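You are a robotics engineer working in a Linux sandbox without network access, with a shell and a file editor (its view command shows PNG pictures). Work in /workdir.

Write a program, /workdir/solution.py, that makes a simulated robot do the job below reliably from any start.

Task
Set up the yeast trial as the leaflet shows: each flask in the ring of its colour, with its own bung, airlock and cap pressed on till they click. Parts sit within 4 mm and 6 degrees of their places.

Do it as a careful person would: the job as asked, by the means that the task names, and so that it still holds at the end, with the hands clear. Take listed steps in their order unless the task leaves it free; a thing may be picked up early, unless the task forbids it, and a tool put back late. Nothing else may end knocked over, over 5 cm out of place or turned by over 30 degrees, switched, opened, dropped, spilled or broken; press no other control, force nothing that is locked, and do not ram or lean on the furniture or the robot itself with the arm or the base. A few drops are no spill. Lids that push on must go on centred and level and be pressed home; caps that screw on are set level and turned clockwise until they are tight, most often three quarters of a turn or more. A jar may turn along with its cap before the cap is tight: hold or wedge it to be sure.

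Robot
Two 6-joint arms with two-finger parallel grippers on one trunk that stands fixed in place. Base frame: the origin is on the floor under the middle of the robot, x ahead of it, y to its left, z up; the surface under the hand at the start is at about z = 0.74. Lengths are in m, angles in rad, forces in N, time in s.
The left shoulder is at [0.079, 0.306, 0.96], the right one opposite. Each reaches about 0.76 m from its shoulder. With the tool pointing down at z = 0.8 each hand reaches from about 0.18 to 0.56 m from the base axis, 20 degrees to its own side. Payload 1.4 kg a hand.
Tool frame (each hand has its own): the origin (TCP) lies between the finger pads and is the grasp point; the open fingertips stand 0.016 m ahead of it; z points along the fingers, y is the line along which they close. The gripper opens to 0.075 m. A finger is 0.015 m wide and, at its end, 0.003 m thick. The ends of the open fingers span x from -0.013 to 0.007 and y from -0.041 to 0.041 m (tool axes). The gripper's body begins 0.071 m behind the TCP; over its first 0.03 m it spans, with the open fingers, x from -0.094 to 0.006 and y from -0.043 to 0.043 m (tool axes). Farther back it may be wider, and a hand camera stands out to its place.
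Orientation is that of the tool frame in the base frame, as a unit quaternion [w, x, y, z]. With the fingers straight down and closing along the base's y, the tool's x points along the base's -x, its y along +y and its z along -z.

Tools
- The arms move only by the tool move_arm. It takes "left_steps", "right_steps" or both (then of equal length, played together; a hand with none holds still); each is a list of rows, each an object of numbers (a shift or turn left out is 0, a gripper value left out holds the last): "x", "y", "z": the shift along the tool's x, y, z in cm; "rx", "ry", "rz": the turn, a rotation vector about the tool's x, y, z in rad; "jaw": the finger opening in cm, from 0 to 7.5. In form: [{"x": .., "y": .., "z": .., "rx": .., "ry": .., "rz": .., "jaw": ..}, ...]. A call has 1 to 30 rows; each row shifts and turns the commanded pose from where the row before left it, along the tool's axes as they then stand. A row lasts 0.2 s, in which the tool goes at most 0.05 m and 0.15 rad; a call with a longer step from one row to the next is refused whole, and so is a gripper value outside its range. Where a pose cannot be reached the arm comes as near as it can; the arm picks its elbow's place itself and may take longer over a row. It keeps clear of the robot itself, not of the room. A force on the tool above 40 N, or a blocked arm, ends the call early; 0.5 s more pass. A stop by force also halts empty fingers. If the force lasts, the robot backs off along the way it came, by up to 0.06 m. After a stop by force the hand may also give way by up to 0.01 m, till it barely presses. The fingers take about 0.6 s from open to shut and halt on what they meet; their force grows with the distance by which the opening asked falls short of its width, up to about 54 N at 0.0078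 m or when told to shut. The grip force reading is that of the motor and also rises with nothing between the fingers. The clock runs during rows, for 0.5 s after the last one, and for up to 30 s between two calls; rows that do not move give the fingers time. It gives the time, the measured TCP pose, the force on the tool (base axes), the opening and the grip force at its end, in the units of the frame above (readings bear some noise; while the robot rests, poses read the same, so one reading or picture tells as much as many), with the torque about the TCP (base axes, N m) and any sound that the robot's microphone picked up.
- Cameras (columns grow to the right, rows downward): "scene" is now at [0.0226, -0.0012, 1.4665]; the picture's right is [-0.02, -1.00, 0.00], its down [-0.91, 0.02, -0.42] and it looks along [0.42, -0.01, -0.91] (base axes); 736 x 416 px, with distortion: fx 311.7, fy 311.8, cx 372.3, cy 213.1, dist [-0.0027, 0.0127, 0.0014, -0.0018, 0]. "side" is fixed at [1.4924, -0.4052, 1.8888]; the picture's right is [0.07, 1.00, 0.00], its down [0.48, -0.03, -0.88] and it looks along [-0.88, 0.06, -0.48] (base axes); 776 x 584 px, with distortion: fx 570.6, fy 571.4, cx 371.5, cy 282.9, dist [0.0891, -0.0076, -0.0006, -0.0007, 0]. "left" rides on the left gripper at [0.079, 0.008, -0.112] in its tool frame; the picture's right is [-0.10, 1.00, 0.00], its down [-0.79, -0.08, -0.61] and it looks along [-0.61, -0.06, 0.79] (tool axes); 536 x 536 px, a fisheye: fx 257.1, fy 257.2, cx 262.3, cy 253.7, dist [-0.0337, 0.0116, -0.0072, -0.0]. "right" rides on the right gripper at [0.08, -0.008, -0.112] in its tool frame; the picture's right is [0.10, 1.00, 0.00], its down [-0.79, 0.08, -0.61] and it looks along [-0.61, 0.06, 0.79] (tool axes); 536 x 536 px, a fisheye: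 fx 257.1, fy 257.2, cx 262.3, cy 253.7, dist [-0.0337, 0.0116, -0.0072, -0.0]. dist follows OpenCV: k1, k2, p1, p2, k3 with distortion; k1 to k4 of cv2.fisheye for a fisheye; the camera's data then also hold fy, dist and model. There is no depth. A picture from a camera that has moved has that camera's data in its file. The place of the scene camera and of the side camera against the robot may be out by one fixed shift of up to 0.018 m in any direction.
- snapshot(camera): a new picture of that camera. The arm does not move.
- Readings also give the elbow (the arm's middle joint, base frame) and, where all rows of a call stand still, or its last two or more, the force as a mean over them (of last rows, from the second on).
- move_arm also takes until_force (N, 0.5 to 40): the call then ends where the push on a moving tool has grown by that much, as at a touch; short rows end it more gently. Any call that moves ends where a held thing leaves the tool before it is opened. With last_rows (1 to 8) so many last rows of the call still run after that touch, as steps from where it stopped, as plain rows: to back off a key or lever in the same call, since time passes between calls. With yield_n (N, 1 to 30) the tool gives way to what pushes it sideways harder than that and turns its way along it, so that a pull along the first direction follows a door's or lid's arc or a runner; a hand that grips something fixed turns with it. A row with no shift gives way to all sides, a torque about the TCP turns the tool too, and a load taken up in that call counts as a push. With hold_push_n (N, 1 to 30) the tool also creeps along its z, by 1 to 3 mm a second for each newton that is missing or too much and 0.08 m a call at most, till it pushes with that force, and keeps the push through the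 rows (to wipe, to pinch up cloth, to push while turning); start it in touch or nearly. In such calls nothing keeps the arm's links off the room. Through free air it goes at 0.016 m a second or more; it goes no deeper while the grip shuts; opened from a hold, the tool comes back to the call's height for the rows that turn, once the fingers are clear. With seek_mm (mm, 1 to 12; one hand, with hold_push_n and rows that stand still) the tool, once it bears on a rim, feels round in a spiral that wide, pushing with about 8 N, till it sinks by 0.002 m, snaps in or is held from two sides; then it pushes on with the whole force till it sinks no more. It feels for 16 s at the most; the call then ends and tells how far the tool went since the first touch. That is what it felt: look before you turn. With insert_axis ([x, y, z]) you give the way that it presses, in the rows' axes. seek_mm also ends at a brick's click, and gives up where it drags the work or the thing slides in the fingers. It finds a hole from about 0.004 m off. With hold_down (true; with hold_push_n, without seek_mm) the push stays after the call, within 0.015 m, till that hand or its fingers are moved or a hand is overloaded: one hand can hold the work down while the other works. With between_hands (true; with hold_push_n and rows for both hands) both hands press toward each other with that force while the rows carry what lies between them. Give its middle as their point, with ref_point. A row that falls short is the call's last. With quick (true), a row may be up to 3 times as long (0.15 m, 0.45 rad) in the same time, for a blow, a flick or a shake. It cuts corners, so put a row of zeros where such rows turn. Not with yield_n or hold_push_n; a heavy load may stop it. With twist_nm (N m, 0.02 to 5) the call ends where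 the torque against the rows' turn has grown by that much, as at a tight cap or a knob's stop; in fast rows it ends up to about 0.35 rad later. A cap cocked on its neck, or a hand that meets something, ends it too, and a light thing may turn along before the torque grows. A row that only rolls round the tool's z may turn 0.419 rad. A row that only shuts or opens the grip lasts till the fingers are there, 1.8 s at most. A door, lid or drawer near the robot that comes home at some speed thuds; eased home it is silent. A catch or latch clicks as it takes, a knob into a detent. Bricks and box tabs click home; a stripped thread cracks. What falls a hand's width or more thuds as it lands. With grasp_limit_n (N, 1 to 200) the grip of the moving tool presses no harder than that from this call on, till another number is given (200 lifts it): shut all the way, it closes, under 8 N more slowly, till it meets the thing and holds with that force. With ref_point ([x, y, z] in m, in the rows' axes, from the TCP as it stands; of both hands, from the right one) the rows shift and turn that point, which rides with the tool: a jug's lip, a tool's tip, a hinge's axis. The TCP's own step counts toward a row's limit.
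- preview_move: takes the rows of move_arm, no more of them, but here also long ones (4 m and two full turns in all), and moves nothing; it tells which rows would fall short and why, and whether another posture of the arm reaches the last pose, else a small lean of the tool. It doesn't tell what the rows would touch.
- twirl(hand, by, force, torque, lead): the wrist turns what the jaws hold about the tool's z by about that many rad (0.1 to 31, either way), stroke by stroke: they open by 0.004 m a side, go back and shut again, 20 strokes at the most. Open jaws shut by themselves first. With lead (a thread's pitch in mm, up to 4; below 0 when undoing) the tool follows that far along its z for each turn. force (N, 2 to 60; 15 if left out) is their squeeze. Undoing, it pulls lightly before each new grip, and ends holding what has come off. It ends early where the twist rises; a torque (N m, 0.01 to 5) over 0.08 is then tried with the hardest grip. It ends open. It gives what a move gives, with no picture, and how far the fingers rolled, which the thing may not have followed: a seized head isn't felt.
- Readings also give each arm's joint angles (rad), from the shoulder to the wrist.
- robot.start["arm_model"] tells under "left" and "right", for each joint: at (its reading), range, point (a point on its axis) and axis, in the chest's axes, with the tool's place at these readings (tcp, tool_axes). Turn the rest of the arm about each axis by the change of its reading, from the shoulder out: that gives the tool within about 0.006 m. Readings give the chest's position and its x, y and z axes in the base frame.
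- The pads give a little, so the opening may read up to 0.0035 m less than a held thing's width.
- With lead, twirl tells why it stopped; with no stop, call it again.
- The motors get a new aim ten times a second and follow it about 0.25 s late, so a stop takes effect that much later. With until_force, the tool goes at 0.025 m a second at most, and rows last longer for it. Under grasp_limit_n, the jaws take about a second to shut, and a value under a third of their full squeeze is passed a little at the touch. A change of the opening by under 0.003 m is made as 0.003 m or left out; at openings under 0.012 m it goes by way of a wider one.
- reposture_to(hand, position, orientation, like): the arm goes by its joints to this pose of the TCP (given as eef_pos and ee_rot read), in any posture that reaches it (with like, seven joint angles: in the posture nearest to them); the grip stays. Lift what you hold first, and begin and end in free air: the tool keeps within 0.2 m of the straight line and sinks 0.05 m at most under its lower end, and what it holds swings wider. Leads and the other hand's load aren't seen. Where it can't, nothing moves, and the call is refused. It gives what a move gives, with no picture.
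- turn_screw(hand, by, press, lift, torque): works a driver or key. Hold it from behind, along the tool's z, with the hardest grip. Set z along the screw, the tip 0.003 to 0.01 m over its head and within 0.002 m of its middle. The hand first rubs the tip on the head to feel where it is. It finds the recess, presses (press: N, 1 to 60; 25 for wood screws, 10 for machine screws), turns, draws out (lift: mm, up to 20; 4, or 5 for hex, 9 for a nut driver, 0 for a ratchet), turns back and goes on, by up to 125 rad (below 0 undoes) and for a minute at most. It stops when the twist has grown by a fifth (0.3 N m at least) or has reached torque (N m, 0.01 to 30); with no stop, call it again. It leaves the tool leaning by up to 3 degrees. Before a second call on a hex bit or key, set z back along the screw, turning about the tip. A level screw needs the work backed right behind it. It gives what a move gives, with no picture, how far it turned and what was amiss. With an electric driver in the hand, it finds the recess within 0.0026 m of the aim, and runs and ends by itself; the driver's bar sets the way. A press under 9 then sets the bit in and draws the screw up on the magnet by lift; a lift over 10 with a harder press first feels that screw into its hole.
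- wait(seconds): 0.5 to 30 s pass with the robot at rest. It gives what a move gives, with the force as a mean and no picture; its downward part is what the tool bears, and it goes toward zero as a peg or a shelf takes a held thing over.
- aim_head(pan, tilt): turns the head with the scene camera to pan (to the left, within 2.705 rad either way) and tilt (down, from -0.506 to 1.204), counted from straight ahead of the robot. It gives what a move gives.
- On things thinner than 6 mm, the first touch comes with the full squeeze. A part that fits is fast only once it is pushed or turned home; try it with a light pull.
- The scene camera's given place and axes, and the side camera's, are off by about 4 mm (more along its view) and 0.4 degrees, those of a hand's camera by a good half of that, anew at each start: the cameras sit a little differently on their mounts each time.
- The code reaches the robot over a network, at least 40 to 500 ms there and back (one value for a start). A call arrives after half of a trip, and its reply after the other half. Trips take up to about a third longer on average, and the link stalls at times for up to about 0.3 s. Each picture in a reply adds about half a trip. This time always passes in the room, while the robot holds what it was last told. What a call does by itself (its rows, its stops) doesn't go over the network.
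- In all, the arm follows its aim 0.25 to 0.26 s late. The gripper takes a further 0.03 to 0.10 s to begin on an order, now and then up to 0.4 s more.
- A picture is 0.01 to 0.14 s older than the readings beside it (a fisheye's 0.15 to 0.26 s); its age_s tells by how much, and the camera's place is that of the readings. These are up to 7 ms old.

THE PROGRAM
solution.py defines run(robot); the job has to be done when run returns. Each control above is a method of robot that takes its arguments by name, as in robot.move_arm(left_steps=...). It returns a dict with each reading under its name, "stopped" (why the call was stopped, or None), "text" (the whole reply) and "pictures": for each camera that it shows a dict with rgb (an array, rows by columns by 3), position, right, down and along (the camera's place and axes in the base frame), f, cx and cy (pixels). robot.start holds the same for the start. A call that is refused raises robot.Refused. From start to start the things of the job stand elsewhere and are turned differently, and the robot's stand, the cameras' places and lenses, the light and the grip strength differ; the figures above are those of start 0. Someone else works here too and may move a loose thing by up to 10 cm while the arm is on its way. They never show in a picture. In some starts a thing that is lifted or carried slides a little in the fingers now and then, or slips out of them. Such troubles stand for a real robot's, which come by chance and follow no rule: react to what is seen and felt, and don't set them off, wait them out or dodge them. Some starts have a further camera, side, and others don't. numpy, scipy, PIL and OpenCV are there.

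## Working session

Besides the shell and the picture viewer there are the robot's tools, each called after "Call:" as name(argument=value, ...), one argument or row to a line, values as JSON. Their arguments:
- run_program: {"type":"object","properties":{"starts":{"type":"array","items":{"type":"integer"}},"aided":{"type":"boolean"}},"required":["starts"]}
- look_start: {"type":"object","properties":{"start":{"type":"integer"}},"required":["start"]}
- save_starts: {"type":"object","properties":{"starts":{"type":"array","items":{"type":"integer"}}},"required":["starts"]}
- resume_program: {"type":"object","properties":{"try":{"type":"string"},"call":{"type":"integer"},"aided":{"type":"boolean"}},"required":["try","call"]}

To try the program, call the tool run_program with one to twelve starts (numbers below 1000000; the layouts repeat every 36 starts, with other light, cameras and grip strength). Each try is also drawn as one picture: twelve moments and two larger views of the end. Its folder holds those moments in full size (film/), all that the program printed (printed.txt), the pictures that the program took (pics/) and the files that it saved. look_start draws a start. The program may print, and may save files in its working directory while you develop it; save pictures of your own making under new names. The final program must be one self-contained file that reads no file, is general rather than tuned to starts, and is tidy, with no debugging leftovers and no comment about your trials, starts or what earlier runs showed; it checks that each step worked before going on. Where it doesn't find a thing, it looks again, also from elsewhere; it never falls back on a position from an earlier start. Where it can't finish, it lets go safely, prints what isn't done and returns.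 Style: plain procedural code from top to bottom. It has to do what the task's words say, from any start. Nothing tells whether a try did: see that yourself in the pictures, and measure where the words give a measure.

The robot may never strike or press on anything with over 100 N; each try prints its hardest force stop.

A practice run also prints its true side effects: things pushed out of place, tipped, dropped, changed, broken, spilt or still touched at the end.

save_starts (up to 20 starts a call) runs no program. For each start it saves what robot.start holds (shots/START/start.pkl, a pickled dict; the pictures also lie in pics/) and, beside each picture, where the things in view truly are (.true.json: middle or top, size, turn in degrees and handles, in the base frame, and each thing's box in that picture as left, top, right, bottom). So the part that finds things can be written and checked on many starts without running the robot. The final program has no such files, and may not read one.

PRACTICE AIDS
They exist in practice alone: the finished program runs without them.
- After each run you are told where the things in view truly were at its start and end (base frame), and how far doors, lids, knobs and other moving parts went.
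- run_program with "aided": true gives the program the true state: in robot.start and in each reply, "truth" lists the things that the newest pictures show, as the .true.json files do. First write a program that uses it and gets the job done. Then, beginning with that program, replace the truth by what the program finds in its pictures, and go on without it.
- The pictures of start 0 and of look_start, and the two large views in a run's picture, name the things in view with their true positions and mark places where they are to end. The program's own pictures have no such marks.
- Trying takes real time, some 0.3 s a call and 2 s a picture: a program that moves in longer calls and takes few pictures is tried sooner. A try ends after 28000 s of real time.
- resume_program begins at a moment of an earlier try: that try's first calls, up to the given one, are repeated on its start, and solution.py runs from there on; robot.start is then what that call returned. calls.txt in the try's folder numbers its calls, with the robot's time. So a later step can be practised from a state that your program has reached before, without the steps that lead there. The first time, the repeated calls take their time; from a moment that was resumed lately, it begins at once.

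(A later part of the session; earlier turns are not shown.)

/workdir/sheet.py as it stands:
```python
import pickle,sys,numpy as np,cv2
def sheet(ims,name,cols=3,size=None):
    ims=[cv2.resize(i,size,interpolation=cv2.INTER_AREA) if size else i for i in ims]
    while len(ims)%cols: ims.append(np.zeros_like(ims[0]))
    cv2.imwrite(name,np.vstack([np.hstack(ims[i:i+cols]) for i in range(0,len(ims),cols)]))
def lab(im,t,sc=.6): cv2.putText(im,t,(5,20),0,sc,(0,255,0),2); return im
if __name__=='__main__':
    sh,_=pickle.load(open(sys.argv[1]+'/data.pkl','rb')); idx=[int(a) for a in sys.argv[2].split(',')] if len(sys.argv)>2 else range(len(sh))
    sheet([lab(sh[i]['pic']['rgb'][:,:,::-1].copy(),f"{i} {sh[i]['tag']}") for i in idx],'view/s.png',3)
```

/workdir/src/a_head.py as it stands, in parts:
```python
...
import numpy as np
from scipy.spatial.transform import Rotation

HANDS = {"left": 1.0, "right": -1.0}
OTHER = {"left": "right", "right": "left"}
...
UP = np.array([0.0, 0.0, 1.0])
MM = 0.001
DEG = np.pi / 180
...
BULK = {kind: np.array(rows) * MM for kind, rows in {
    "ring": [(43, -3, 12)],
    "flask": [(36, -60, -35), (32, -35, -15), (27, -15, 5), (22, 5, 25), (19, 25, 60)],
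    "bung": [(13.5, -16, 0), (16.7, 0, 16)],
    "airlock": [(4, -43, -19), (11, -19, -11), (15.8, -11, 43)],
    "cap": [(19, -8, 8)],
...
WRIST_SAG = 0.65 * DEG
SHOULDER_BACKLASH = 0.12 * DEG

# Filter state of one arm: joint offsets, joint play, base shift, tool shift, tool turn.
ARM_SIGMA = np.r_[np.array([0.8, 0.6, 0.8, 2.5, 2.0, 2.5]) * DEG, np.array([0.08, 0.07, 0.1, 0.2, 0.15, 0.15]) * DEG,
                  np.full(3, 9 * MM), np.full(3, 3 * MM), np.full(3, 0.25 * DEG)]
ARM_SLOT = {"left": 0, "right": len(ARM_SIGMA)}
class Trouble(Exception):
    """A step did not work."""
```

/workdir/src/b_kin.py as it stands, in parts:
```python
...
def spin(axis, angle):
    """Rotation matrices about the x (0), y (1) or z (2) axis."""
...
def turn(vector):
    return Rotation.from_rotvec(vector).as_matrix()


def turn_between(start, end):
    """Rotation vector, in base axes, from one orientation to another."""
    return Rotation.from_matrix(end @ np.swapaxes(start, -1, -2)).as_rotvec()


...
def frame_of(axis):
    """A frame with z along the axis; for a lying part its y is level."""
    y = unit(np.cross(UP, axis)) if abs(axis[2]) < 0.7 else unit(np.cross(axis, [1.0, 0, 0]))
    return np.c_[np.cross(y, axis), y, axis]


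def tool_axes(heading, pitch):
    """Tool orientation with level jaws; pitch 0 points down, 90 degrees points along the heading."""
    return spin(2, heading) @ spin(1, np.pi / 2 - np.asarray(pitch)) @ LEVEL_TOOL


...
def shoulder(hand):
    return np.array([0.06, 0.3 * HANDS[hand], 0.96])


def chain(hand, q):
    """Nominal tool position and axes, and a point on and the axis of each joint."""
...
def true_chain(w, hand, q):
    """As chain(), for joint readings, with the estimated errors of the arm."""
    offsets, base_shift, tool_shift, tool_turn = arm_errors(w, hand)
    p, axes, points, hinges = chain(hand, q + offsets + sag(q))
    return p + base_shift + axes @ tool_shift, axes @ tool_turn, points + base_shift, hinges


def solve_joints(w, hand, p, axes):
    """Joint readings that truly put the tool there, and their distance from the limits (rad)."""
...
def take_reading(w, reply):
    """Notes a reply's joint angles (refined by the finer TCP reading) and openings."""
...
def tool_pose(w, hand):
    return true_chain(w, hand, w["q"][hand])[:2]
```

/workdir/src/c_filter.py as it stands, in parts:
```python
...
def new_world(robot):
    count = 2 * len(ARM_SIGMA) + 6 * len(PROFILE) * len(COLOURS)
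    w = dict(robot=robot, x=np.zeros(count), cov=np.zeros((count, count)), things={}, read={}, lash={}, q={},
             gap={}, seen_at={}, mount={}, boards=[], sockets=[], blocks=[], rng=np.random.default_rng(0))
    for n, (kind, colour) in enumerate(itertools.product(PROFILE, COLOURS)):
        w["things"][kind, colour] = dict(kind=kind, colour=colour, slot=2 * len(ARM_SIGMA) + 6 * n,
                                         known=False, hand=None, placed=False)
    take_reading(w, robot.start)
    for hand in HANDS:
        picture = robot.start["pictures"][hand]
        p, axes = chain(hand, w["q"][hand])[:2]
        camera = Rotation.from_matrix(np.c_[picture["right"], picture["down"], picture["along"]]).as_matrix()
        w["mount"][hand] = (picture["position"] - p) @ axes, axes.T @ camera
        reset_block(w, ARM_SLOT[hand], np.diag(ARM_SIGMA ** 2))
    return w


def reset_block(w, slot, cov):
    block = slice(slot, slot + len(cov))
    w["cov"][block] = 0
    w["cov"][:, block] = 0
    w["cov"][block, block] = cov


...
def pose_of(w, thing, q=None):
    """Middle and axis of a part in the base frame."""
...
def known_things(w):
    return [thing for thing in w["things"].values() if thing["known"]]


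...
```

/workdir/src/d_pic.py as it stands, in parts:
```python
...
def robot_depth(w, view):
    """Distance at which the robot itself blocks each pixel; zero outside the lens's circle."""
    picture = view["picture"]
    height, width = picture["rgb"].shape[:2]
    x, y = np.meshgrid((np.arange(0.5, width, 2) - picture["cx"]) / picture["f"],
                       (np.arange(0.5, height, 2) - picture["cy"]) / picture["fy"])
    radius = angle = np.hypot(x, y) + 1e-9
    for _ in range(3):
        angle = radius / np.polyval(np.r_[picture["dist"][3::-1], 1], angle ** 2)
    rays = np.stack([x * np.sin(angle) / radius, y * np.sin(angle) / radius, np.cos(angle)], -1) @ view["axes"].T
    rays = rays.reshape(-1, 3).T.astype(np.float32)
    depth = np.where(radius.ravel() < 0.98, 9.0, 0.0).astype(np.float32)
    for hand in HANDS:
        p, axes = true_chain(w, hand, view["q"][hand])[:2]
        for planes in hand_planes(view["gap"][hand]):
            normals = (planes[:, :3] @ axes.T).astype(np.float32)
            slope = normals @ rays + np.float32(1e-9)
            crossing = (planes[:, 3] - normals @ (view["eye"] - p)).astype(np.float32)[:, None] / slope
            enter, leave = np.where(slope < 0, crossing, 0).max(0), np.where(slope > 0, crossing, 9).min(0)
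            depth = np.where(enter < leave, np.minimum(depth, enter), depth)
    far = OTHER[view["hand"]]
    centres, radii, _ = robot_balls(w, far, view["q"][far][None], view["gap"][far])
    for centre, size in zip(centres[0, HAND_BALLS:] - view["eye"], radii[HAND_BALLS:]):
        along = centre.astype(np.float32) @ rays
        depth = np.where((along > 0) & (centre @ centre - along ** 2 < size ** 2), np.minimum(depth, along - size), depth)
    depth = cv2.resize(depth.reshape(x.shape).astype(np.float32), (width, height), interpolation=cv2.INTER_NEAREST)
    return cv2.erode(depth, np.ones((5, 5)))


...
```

```bash
cd /workdir; cat > src/e_move.py <<'EOF'
# ---------------------------------------------------------------- room and motion

def finger_balls():
    """Balls (x, y, z, radius) that fill the +y finger of a shut gripper."""
    balls = []
    for z in (14.4, 11, 7, 2, -5, -14, -26, -40, -56):
        radius, back = 1.5 + (16 - z) / 8, -11 - (16 - z) * 0.92
        balls += [(x, radius, z, radius) for x in np.linspace(6.5 - radius, back + radius, 4)]
    return np.array(balls) * MM


FINGER = finger_balls()
PALM = np.array([(x, y, -76, 9) for x in (-88, -58, -29, 0) for y in (-48, -16, 16, 48)]
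                + [(x, y, -94, 24) for x in (-75, -15) for y in (-33, 33)] + [(15, 0, -122, 14), (45, 0, -128, 14)]) * MM
WRIST = np.array([(-46, 0, z, 34) for z in (-115, -145, -175, -200)] + [(84, 0, -123, 23), (-110, 0, -170, 38)]) * MM
HAND_BALLS = 2 * len(FINGER) + len(PALM)


def robot_balls(w, hand, q, gap):
    """Centres (for each row of joint angles) and radii of balls that fill an arm."""
    finger = FINGER + [0, gap / 2, 0, 0]
    balls = np.vstack([finger, finger * [1, -1, 1, 1], PALM, WRIST])
    p, axes, joints, _ = true_chain(w, hand, q)
    share = np.linspace(0, 1, 5)[:, None]
    links = [joints[:, i, None] * (1 - share) + joints[:, i + 1, None] * share for i in (1, 2)]
    centres = np.concatenate([p[:, None] + balls[:, :3] @ np.swapaxes(axes, 1, 2), links[0][:, 2:], links[1][:, 1:]], 1)
    return centres, np.r_[balls[:, 3], np.full(7, 0.05)]


def box(low, high, origin=np.zeros(3), frame=np.eye(3)):
    return origin + frame @ np.add(low, high) / 2, frame, np.subtract(high, low) / 2, False


def drum(p, axis, radius, bottom, top):
    return p + axis * (bottom + top) / 2, frame_of(axis), np.array([radius, radius, (top - bottom) / 2]), True


def solids_of(w, hand=None, without=()):
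    """Everything that a hand has to keep off, as boxes and cylinders."""
    solids = list(w["blocks"])
    for thing in known_things(w):
        if not any(thing is other for other in without) and (not hand or thing["hand"] != hand):
            solids += [drum(*pose_of(w, thing), *row) for row in BULK[thing["kind"]]]
    if hand:
        centres, radii = robot_balls(w, OTHER[hand], w["q"][OTHER[hand]][None], w["gap"][OTHER[hand]])
        for centre, radius in list(zip(centres[0], radii + 0.02))[::-1]:
            if all(np.linalg.norm(centre - s[0]) + radius > s[2].min() + 0.012 for s in solids[len(w["blocks"]):]):
                solids.append(drum(centre, UP, radius, -radius, radius))
    return solids


def clearance(centres, radii, solids):
    """For each row of balls, the least distance to the solids (up to 4 cm)."""
    room = np.full(len(centres), 0.04)
    if not len(centres):
        return room
    low, high = centres.min(0) - radii[:, None] - 0.04, centres.max(0) + radii[:, None] + 0.04
    for middle, frame, half, is_round in solids:
        extent = np.abs(frame) @ half
        near = ((low < middle + extent) & (high > middle - extent)).all(1)
        if near.any():
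            local = np.abs((centres[:, near] - middle) @ frame)
            if is_round:
                local[..., 0] = local[..., 1] = np.hypot(local[..., 0], local[..., 1])
            beyond = (local - half)[..., int(is_round):]
            distance = np.linalg.norm(np.maximum(beyond, 0), axis=-1) + np.minimum(beyond.max(-1), 0)
            room = np.minimum(room, (distance - radii[near]).min(1))
    return room


def held_by(w, hand):
    return next((thing for thing in known_things(w) if thing["hand"] == hand), None)


def part_balls(kind, p, axis):
    """Balls along a part's axis that about fill it."""
    rows = [(z, r) for r, bottom, top in BULK[kind] for z in np.linspace(bottom + min(r, top - bottom) / 2, top - min(r, top - bottom) / 2, 2)]
    heights, radii = np.array(rows).T
    return p[..., None, :] + heights[:, None] * axis[..., None, :], radii


def room_along(w, hand, q, solids):
    """Clearance of an arm and its load at each row of joint angles; negative where a flask would lean."""
    room = clearance(*robot_balls(w, hand, q, w["gap"][hand]), solids)
    load = held_by(w, hand)
    if load:
        p, axis = pose_of(w, load, {hand: q})
        room = np.minimum(room, clearance(*part_balls(load["kind"], p, axis), solids))
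        if load["kind"] == "flask":
            room[axis[:, 2] < min(np.cos(14 * DEG), pose_of(w, load)[1][2] - 0.01)] = -1
    return room


def send(w, hand, aims, jaw=None, **options):
    """Commands the joint angles row by row; tells whether all rows ran as asked."""
    before = w["aim"][hand] - w["read"][hand]
    for first in range(0, len(aims), 30):
        chunk = np.vstack([w["aim"][hand], aims[first:first + 30]])
        p, axes = chain(hand, chunk)[:2]
        steps = np.c_[np.einsum("nij,ni->nj", axes[:-1], np.diff(p, axis=0)) * 100,
                      np.einsum("nij,ni->nj", axes[:-1], turn_between(axes[:-1], axes[1:]))]
        rows = [dict(zip(("x", "y", "z", "rx", "ry", "rz"), step.tolist())) for step in steps]
        if jaw is not None:
            rows[0]["jaw"] = 100 * float(np.clip(jaw, 0, 0.075))
        reply = w["robot"].move_arm(**{hand + "_steps": rows}, **options)
        take_reading(w, reply)
        if reply["stopped"] or "as far as" in reply["text"] or "would meet" in reply["text"]:
            w["aim"][hand], w["drag"][hand] = w["read"][hand], np.zeros(6)
            return False
        w["aim"][hand] = chunk[-1]
    w["drag"][hand] = np.clip(w["drag"][hand] + w["aim"][hand] - w["read"][hand] - before, -JOINT_DRAG, JOINT_DRAG)
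    return True


def follow(w, hand, joints, pace, jaw=None, **options):
    """Moves along densely given joint angles at about pace (m) a row, leading each joint by its friction."""
    p, axes = chain(hand, joints)[:2]
    effort = np.max([np.linalg.norm(np.diff(p, axis=0), axis=1) / pace,
                     np.linalg.norm(turn_between(axes[:-1], axes[1:]), axis=1) / np.minimum(0.115, 6 * pace),
                     np.abs(np.diff(joints, axis=0)).max(1) / 0.14], 0)
    done = np.r_[0, np.cumsum(effort + 1e-9)]
    weights = np.ones(int(done[-1]) + 2)
    weights[[0, -1]] = 0.5
    marks = np.cumsum(weights) / weights.sum() * done[-1]
    aims = np.stack([np.interp(marks, done, column) for column in joints.T], 1)
    last = joints[-1] - joints[max(0, np.searchsorted(done, done[-1] - 2) - 1)]
    urge = np.clip(last / (0.06 * DEG), -1, 1)
    extra = np.abs(urge) * (np.sign(urge) * 0.8 * JOINT_DRAG - w["drag"][hand])
    aims += w["aim"][hand] - w["q"][hand] + extra * np.minimum(1, np.arange(1, len(aims) + 1) / 2)[:, None]
    return send(w, hand, aims, jaw, **options)


def straight_joints(w, hand, p, axes):
    """Joint angles along the straight line from the tool's present pose, and their least margin."""
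    here, now = tool_pose(w, hand)
    share = np.linspace(0, 1, 12)[:, None]
    joints, margin = solve_joints(w, hand, here + share * (p - here), turn(share * turn_between(now, axes)) @ now)
    return joints + w["q"][hand] - joints[0], margin[1:].min()


def glide(w, hand, p, axes, pace=0.012, jaw=None, **options):
    """Takes the tool straight to a pose; tells whether it went without a stop."""
    joints, margin = straight_joints(w, hand, p, axes)
    if margin < -0.04:
        raise Trouble("a straight move is out of reach")
    return follow(w, hand, joints, pace, jaw, **options)


def settle(w, hand, p, axes, tolerance=0.6 * MM):
    """Works off what the soft joints leave of a move."""
    for _ in range(4):
        here, now = tool_pose(w, hand)
        if np.linalg.norm(p - here) < tolerance and np.linalg.norm(turn_between(now, axes)) < 15 * tolerance:
            return
        glide(w, hand, p, axes, 0.006)


def joint_line(start, end):
    return np.linspace(start, end, 3 + int(np.abs(end - start).max() / 0.03))


def waypoints(w, hand, ends):
    """Postures above and around both ends of a way."""
    count = 40
    p, axes = [np.repeat(v, count, 0) for v in true_chain(w, hand, ends)[:2]]
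    wide = np.tile(np.clip(np.arange(count) - 9, 0, 20) / 20, len(ends))
    swing, twist, pull, lift = w["rng"].uniform([-1, -1, 0, 0.03], [1, 1, 0.3, 0.27], (len(p), 4)).T
    out = np.einsum("nij,nj->ni", spin(2, swing * wide), p - shoulder(hand))
    out[:, :2] *= 1 - pull[:, None] * np.minimum(1, 0.3 + wide)[:, None]
    axes = spin(2, (swing + twist) * wide) @ axes
    joints, margin = solve_joints(w, hand, shoulder(hand) + out + lift[:, None] * UP, axes)
    return joints[margin > 0.03]


def plan_way(w, hand, goal):
    """Joint angles of a free way to the goal, with the clearance at each; None if there is none."""
    solids = solids_of(w, hand)
    ends = np.array([w["q"][hand], goal])
    end_points, end_room = chain(hand, ends)[0], room_along(w, hand, ends, solids)
    extra = np.vstack([waypoints(w, hand, ends), REST[hand]])
    nodes = np.vstack([ends, extra[room_along(w, hand, extra, solids) > 0.02]])
    lengths = np.linalg.norm((nodes[:, None] - nodes) * [1, 1, 0.8, 0.4, 0.4, 0.3], axis=2) + 0.15
    rooms = {}
    for _ in range(150):
        came_from = dijkstra(lengths, indices=1, return_predecessors=True)[1]
        if came_from[0] < 0:
            break
        route = [0]
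        while route[-1] != 1:
            route.append(came_from[route[-1]])
        legs = list(zip(route, route[1:]))
        for a, b in legs:
            if (a, b) not in rooms:
                line = joint_line(nodes[a], nodes[b])
                rooms[a, b] = room_along(w, hand, line, solids)
                away = np.linalg.norm(chain(hand, line)[0][:, None] - end_points, axis=2)
                if (rooms[a, b] < np.minimum(0.022, (end_room - 0.002 + 0.12 * away).min(1))).any():
                    lengths[a, b] = lengths[b, a] = np.inf
                    break
        else:
            return (np.vstack([joint_line(nodes[a], nodes[b]) for a, b in legs]), np.concatenate([rooms[leg] for leg in legs]))
    return None


def travel(w, hand, goal, jaw=None):
    """Takes an arm to a posture, around everything known."""
    load = held_by(w, hand)
    for _ in range(3):
        way = plan_way(w, hand, goal)
        if way:
            pace = np.clip(way[1][1:], 0.008, 0.026 if load and load["kind"] == "flask" else 0.04)
            if follow(w, hand, way[0], pace, jaw):
                return
            if load:
                break
    raise Trouble("no free way for the %s arm" % hand)


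EOF
python - <<'EOF'
import re
s=open('/workdir/src/a_head.py').read()
s=s.replace("from scipy.spatial.transform import Rotation\n","from scipy.sparse.csgraph import dijkstra\nfrom scipy.spatial.transform import Rotation\n")
s=s.replace("SHOULDER_BACKLASH = 0.12 * DEG\n","SHOULDER_BACKLASH = 0.12 * DEG\nJOINT_DRAG = np.array([0.12, 0.3, 0.28, 0.17, 0.25, 0.22]) * DEG\nREST = dict.fromkeys(HANDS, np.array([-0.8, -0.15, 1.95, 1.2, 1.57, 0.0]))\n")
open('/workdir/src/a_head.py','w').write(s)
s=open('/workdir/src/d_pic.py').read()
s=s.replace("centres, radii, _ = robot_balls","centres, radii = robot_balls")
open('/workdir/src/d_pic.py','w').write(s)
s=open('/workdir/src/c_filter.py').read()
s=s.replace("gap={}, seen_at={}, mount={},","gap={}, aim={}, drag={}, seen_at={}, mount={},")
s=s.replace("        reset_block(w, ARM_SLOT[hand], np.diag(ARM_SIGMA ** 2))\n","        w[\"aim\"][hand], w[\"drag\"][hand] = w[\"read\"][hand], np.zeros(6)\n        reset_block(w, ARM_SLOT[hand], np.diag(ARM_SIGMA ** 2))\n")
open('/workdir/src/c_filter.py','w').write(s)
EOF
cat > build.sh <<'EOF'
#!/bin/bash
cd /workdir; cat src/[a-z]_*.py > main.py; python - <<'PY'
s=open('/workdir/main.py').read().rstrip('\n')+'\n'; open('/workdir/main.py','w').write(s)
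PY
EOF
chmod +x build.sh; ./build.sh; python -c "
from main import *
np.set_printoptions(precision=3,suppress=True)
for h in HANDS: print(chain(h,REST[h])[:2])
import pickle
for s in range(0,36,5):
    d=pickle.load(open(f'shots/{s}/start.pkl','rb')); print(d['left_eef_pos'],d['right_eef_pos'],d['left_ee_rot'])
"
```

```text
(array([0.216, 0.46 , 0.98 ]), array([[-0.69 , -0.717,  0.099],
       [-0.71 ,  0.697,  0.101],
       [-0.141, -0.001, -0.99 ]]))
(array([ 0.216, -0.46 ,  0.98 ]), array([[-0.69 ,  0.717,  0.099],
       [ 0.71 ,  0.697, -0.101],
       [-0.141,  0.001, -0.99 ]]))
[0.3009, 0.398, 0.9595] [0.297, -0.2596, 0.9604] [0.0, -0.002, 1.0, 0.007]
[0.2922, 0.4174, 0.9856] [0.324, -0.2261, 0.9874] [0.001, -0.002, 1.0, 0.007]
[0.2623, 0.4649, 0.9621] [0.3158, -0.1089, 0.9599] [0.002, -0.004, 1.0, 0.009]
[0.2594, 0.469, 0.9974] [0.2644, -0.457, 0.9977] [0.001, 0.0, 1.0, 0.008]
[0.2892, 0.4189, 0.9595] [0.2273, -0.5051, 1.0028] [0.0, -0.002, 1.0, 0.008]
[0.3081, 0.3804, 0.9597] [0.298, -0.2588, 0.9876] [0.0, -0.002, 1.0, 0.006]
[0.2806, 0.4326, 0.9588] [0.2392, -0.4884, 1.0069] [-0.001, 0.0, 1.0, 0.006]
[0.302, 0.3906, 0.9925] [0.2697, -0.2879, 1.0003] [-0.004, 0.0, 1.0, 0.005]
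```

```bash
cd /workdir; cat > solution.py <<'EOF'
import sys,pickle; sys.path.insert(0,'/workdir')
from main import *
SURVEY=[(.30,.44,20,0),(.42,.44,5,15),(.45,.42,15,35),(.45,.25,-10,35),(.42,.22,20,12),(.30,.25,-25,-5),(.30,.08,-60,0),(.40,.05,-20,15),(.44,.06,-25,35)]
def run(robot):
    w=new_world(robot); views=[]; T=[robot.start.get('truth')]
    w['blocks']=[box((-1,-1,0),(1,1,.9))]
    for h in HANDS: travel(w,h,REST[h])
    for h,s in HANDS.items():
        for x,y,hd,pt in SURVEY:
            q,m=solve_joints(w,h,np.array([x,y*s,.96]),tool_axes(hd*s*DEG,pt*DEG))
            travel(w,h,q); r=robot.snapshot(camera=h); T.append(r.get('truth'))
            views.append(dict(hand=h,picture=r['pictures'][h],q=dict(w['q']),gap=dict(w['gap']),err=w['q'][h]-q,m=m))
        travel(w,h,REST[h])
    pickle.dump((robot.start,views,T),open('survey.pkl','wb'))
    if abs(robot.start['left_eef_pos'][0]-.3009)<.0003:
        out=open('probe.txt','w'); p0,R0=chain('left',w['aim']['left'])[:2]
        for y in (.3,.05):
          for z in (.76,.8,.85,.9):
            for x in (.26,.24,.22,.2,.18,.16):
              for hd,pt in ((0,0),(-90,0)):
                R=tool_axes(hd*DEG,pt*DEG); p=np.array([x,y,z]); q,m=solve_joints(w,'left',p,R)
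                if m<0: continue
                st=dict(zip(('x','y','z','rx','ry','rz'),np.r_[(p-p0)@R0*100,turn_between(R0,R)@R0].tolist()))
                r=robot.preview_move(left_steps=[st]); print(y,z,x,hd,pt,round(m,2),r['text'][:150].replace('\n',' | '),file=out)
EOF
```

```text
(no output)
```

Call:
run_program(
  starts=[0],
  aided=true,
)

```text
start 0: the program ran to its end; ended at 98 s after 135 calls; force stops 0; side effects: none; picture: runs/007_start0/film.png
truly, at the start (base frame, m): flask carrier middle [0.359, 0.01, 0.755], turned -57.0 degrees; trial flask middle [0.489, 0.365, 0.809], turned 149.0 degrees; trial flask middle [0.471, 0.234, 0.809], turned 74.0 degrees; trial flask middle [0.367, 0.405, 0.809], turned -87.0 degrees; bored bung middle [0.262, 0.412, 0.765], turned -100.0 degrees; airlock middle [0.256, -0.249, 0.765], turned -73.0 degrees; dust cap middle [0.382, -0.398, 0.757], turned -92.0 degrees; bored bung middle [0.3, 0.348, 0.765], turned 79.0 degrees; airlock middle [0.391, -0.199, 0.765], turned -78.0 degrees; dust cap middle [0.34, -0.294, 0.757], turned -112.0 degrees; bored bung middle [0.19, 0.324, 0.755], turned 138.0 degrees; airlock middle [0.222, -0.334, 0.768], turned 37.0 degrees; dust cap middle [0.315, -0.378, 0.757], turned -94.0 degrees; parts board middle [0.374, -0.307, 0.759], turned -94.0 degrees; parts board middle [0.391, 0.324, 0.746], turned -87.0 degrees
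truly, at the end (base frame, m): flask carrier middle [0.359, 0.01, 0.755], turned -57.0 degrees; trial flask middle [0.489, 0.365, 0.809], turned 149.0 degrees; trial flask middle [0.471, 0.234, 0.809], turned 74.0 degrees; trial flask middle [0.367, 0.405, 0.809], turned -87.0 degrees; bored bung middle [0.262, 0.412, 0.765], turned -100.0 degrees; airlock middle [0.256, -0.249, 0.765], turned -73.0 degrees; dust cap middle [0.382, -0.398, 0.757], turned -92.0 degrees; bored bung middle [0.3, 0.348, 0.765], turned 79.0 degrees; airlock middle [0.391, -0.199, 0.765], turned -78.0 degrees; dust cap middle [0.34, -0.294, 0.757], turned -112.0 degrees; bored bung middle [0.19, 0.324, 0.755], turned 138.0 degrees; airlock middle [0.222, -0.334, 0.768], turned 37.0 degrees; dust cap middle [0.315, -0.378, 0.757], turned -94.0 degrees; parts board middle [0.374, -0.307, 0.759], turned -94.0 degrees; parts board middle [0.391, 0.324, 0.746], turned -87.0 degrees; filter sheet middle [0.425, -0.737, 0.81], turned -90.0 degrees
```

```bash
cd /workdir; cut -c1-170 runs/007_start0/probe.txt | awk 'NR%2==1' | head -50; python -c "
import pickle,numpy as np,cv2
from sheet import *
st,V,T=pickle.load(open('runs/007_start0/survey.pkl','rb'))
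print([round(float(v['m']),2) for v in V]); print(np.degrees([abs(v['err']).max() for v in V]).round(1))
sheet([v['picture']['rgb'][:330,:,::-1] for v in V],'view/s.png',6,(268,165))"
```

```text
0.3 0.76 0.26 0 0 0.53 every row is in reach
0.3 0.76 0.24 0 0 0.45 every row is in reach
0.3 0.76 0.22 0 0 0.36 left hand would fall short: row 1 (row 1: the arm would meet the robot's body; short by 0.124 m and 0.384 rad; another posture of the arm reaches t
0.3 0.76 0.2 0 0 0.28 left hand would fall short: row 1 (row 1: the arm would meet the robot's body; short by 0.145 m and 0.419 rad; no clear posture reaches the last pos
0.3 0.76 0.18 0 0 0.2 left hand would fall short: row 1 (row 1: the arm would meet the robot's body; short by 0.157 m and 0.454 rad; no clear posture reaches the last pos
0.3 0.76 0.16 0 0 0.13 left hand would fall short: row 1 (row 1: the arm would meet the robot's body; short by 0.168 m and 0.489 rad; no clear posture reaches the last po
0.3 0.8 0.26 -90 0 0.42 every row is in reach
0.3 0.8 0.24 -90 0 0.34 every row is in reach
0.3 0.8 0.22 -90 0 0.27 left hand would fall short: row 1 (row 1: the arm would meet the robot's body; short by 0.027 m and 0.279 rad; no clear posture reaches the last p
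0.3 0.8 0.2 -90 0 0.21 left hand would fall short: row 1 (row 1: the arm would meet the robot's body; short by 0.065 m and 0.628 rad; no clear posture reaches the last po
0.3 0.8 0.18 -90 0 0.14 left hand would fall short: row 1 (row 1: the arm would meet the robot's body; short by 0.093 m and 0.925 rad; no clear posture reaches the last p
0.3 0.8 0.16 -90 0 0.09 left hand would fall short: row 1 (row 1: the arm would meet the robot's body; short by 0.107 m and 1.03 rad; no clear posture reaches the last po
0.3 0.85 0.26 -90 0 0.52 every row is in reach
0.3 0.85 0.24 -90 0 0.46 every row is in reach
0.3 0.85 0.22 -90 0 0.39 every row is in reach
0.3 0.85 0.2 -90 0 0.34 left hand would fall short: row 1 (row 1: the arm would meet the robot's body; short by 0.037 m and 0.436 rad; no clear posture reaches the last p
0.3 0.85 0.18 -90 0 0.28 left hand would fall short: row 1 (row 1: the arm would meet the robot's body; short by 0.043 m and 0.489 rad; no clear posture reaches the last 
0.3 0.85 0.16 -90 0 0.24 left hand would fall short: row 1 (row 1: the arm would meet the robot's body; short by 0.074 m and 0.838 rad; no clear posture reaches the last 
0.3 0.9 0.26 -90 0 0.51 every row is in reach
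0.3 0.9 0.24 -90 0 0.49 every row is in reach
0.3 0.9 0.22 -90 0 0.46 every row is in reach
0.3 0.9 0.2 -90 0 0.42 every row is in reach
0.3 0.9 0.18 -90 0 0.37 left hand would fall short: row 1 (row 1: the arm would meet the robot's body; short by 0.034 m and 0.454 rad; no clear posture reaches the last p
0.3 0.9 0.16 -90 0 0.31 left hand would fall short: row 1 (row 1: the arm would meet the robot's body; short by 0.058 m and 0.733 rad; no clear posture reaches the last p
0.05 0.76 0.26 -90 0 0.96 every row is in reach
0.05 0.76 0.24 -90 0 0.99 left hand would fall short: row 1 (row 1: the arm would meet the robot's body; short by 0.304 m and 1.553 rad; another posture of the arm reache
0.05 0.76 0.22 -90 0 0.94 left hand would fall short: row 1 (row 1: the arm would meet the robot's body; short by 0.324 m and 1.658 rad; no clear posture reaches the last
0.05 0.76 0.2 -90 0 0.9 left hand would fall short: row 1 (row 1: the arm would meet the robot's body; short by 0.333 m and 1.71 rad; no clear posture reaches the last po
0.05 0.76 0.18 -90 0 0.86 left hand would fall short: row 1 (row 1: the arm would meet the robot's body; short by 0.34 m and 1.728 rad; no clear posture reaches the last 
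0.05 0.76 0.16 -90 0 0.83 left hand would fall short: row 1 (row 1: the arm would meet the robot's body; short by 0.345 m and 1.745 rad; no clear posture reaches the last
0.05 0.8 0.26 -90 0 0.83 every row is in reach
0.05 0.8 0.24 -90 0 0.85 every row is in reach
0.05 0.8 0.22 -90 0 0.87 left hand would fall short: row 1 (row 1: the arm would meet the robot's body; short by 0.286 m and 1.518 rad; no clear posture reaches the last 
0.05 0.8 0.2 -90 0 0.88 left hand would fall short: row 1 (row 1: the arm would meet the robot's body; short by 0.301 m and 1.588 rad; no clear posture reaches the last p
0.05 0.8 0.18 -90 0 0.9 left hand would fall short: row 1 (row 1: the arm would meet the robot's body; short by 0.31 m and 1.641 rad; no clear posture reaches the last po
0.05 0.8 0.16 -90 0 0.86 left hand would fall short: row 1 (row 1: the arm would meet the robot's body; short by 0.317 m and 1.676 rad; no clear posture reaches the last 
0.05 0.85 0.26 -90 0 0.65 every row is in reach
0.05 0.85 0.24 -90 0 0.67 every row is in reach
0.05 0.85 0.22 -90 0 0.68 every row is in reach
0.05 0.85 0.2 -90 0 0.7 left hand would fall short: row 1 (row 1: the arm would meet the robot's body; short by 0.077 m and 0.436 rad; no clear posture reaches the last p
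0.05 0.85 0.18 -90 0 0.71 left hand would fall short: row 1 (row 1: the arm would meet the robot's body; short by 0.259 m and 1.431 rad; no clear posture reaches the last
0.05 0.85 0.16 -90 0 0.71 left hand would fall short: row 1 (row 1: the arm would meet the robot's body; short by 0.276 m and 1.518 rad; no clear posture reaches the last
0.05 0.9 0.26 -90 0 0.47 every row is in reach
0.05 0.9 0.24 -90 0 0.48 every row is in reach
0.05 0.9 0.22 -90 0 0.49 every row is in reach
0.05 0.9 0.2 -90 0 0.5 every row is in reach
0.05 0.9 0.18 -90 0 0.51 every row is in reach
0.05 0.9 0.16 -90 0 0.52 every row is in reach
[0.27, 0.46, 0.97, 0.98, 0.39, 0.21, 0.22, 0.4, 0.93, 0.27, 0.46, 0.97, 0.98, 0.39, 0.21, 0.22, 0.4, 0.93]
[0.3 0.3 0.2 0.4 0.2 0.4 0.5 0.3 0.4 0.2 0.5 0.4 0.3 0.3 0.2 0.5 0.5 0.4]
```

View /workdir/view/s.png

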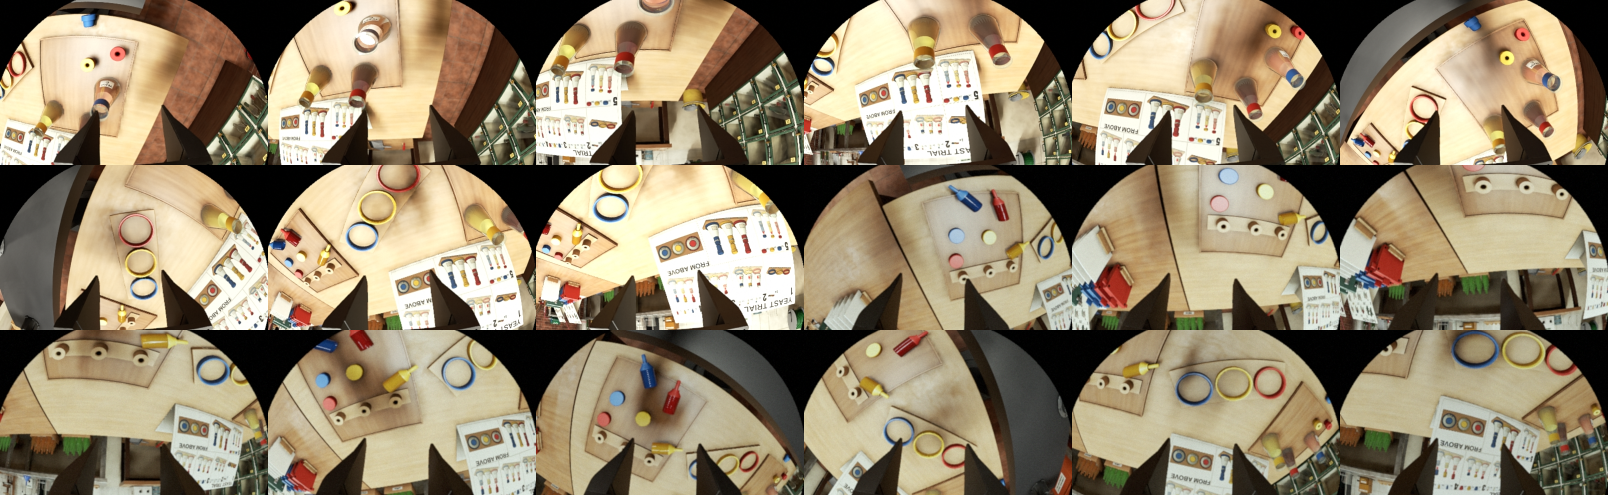

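```bash
cd /workdir; python - <<'EOF'
s=open('solution.py').read()
s=s.replace("SURVEY=[(.30,.44,20,0),(.42,.44,5,15),(.45,.42,15,35),(.45,.25,-10,35),(.42,.22,20,12),(.30,.25,-25,-5),(.30,.08,-60,0),(.40,.05,-20,15),(.44,.06,-25,35)]",
"SURVEY=[(.25,.47,35,0),(.33,.42,0,0),(.44,.44,10,22),(.45,.25,-10,25),(.38,.26,30,5),(.26,.28,-15,0),(.25,.12,-60,0),(.36,.06,-15,8),(.44,.06,-25,28)]")
s=s[:s.index("    if abs(robot.start")]+'''    if abs(robot.start['left_eef_pos'][0]-.3009)<.0003:
        p0,R0=chain('left',w['aim']['left'])[:2]; rng=np.random.default_rng(0); out=[]
        def st(p0,R0,p,R): return dict(zip(('x','y','z','rx','ry','rz'),np.r_[(p-p0)@R0*100,turn_between(R0,R)@R0].tolist()))
        while len(out)<400:
            p=rng.uniform([.15,-.1,.75],[.3,.55,.93]); p[2]=.75+(p[2]-.75)**2/.18; R=tool_axes(rng.uniform(-np.pi,np.pi),rng.uniform(-55,55)*DEG)
            q,m=solve_joints(w,'left',p,R)
            if m<0.03: continue
            c,r=robot_balls(w,'left',q[None],.075); d=clearance(c,r,[box((-1,-1,0),(.13,1,.9))])[0]
            if not -.04<d<.04: continue
            P,A=chain('left',q+np.array([0,.25,-.3,0,0,0]))[:2]
            r=robot.preview_move(left_steps=[st(p0,R0,P+[0,0,.03],A),st(P+[0,0,.03],A,p,R)]); out.append((q,r['text']))
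        pickle.dump(out,open('probe.pkl','wb'))
'''
open('solution.py','w').write(s)
EOF
```

```text
(no output)
```

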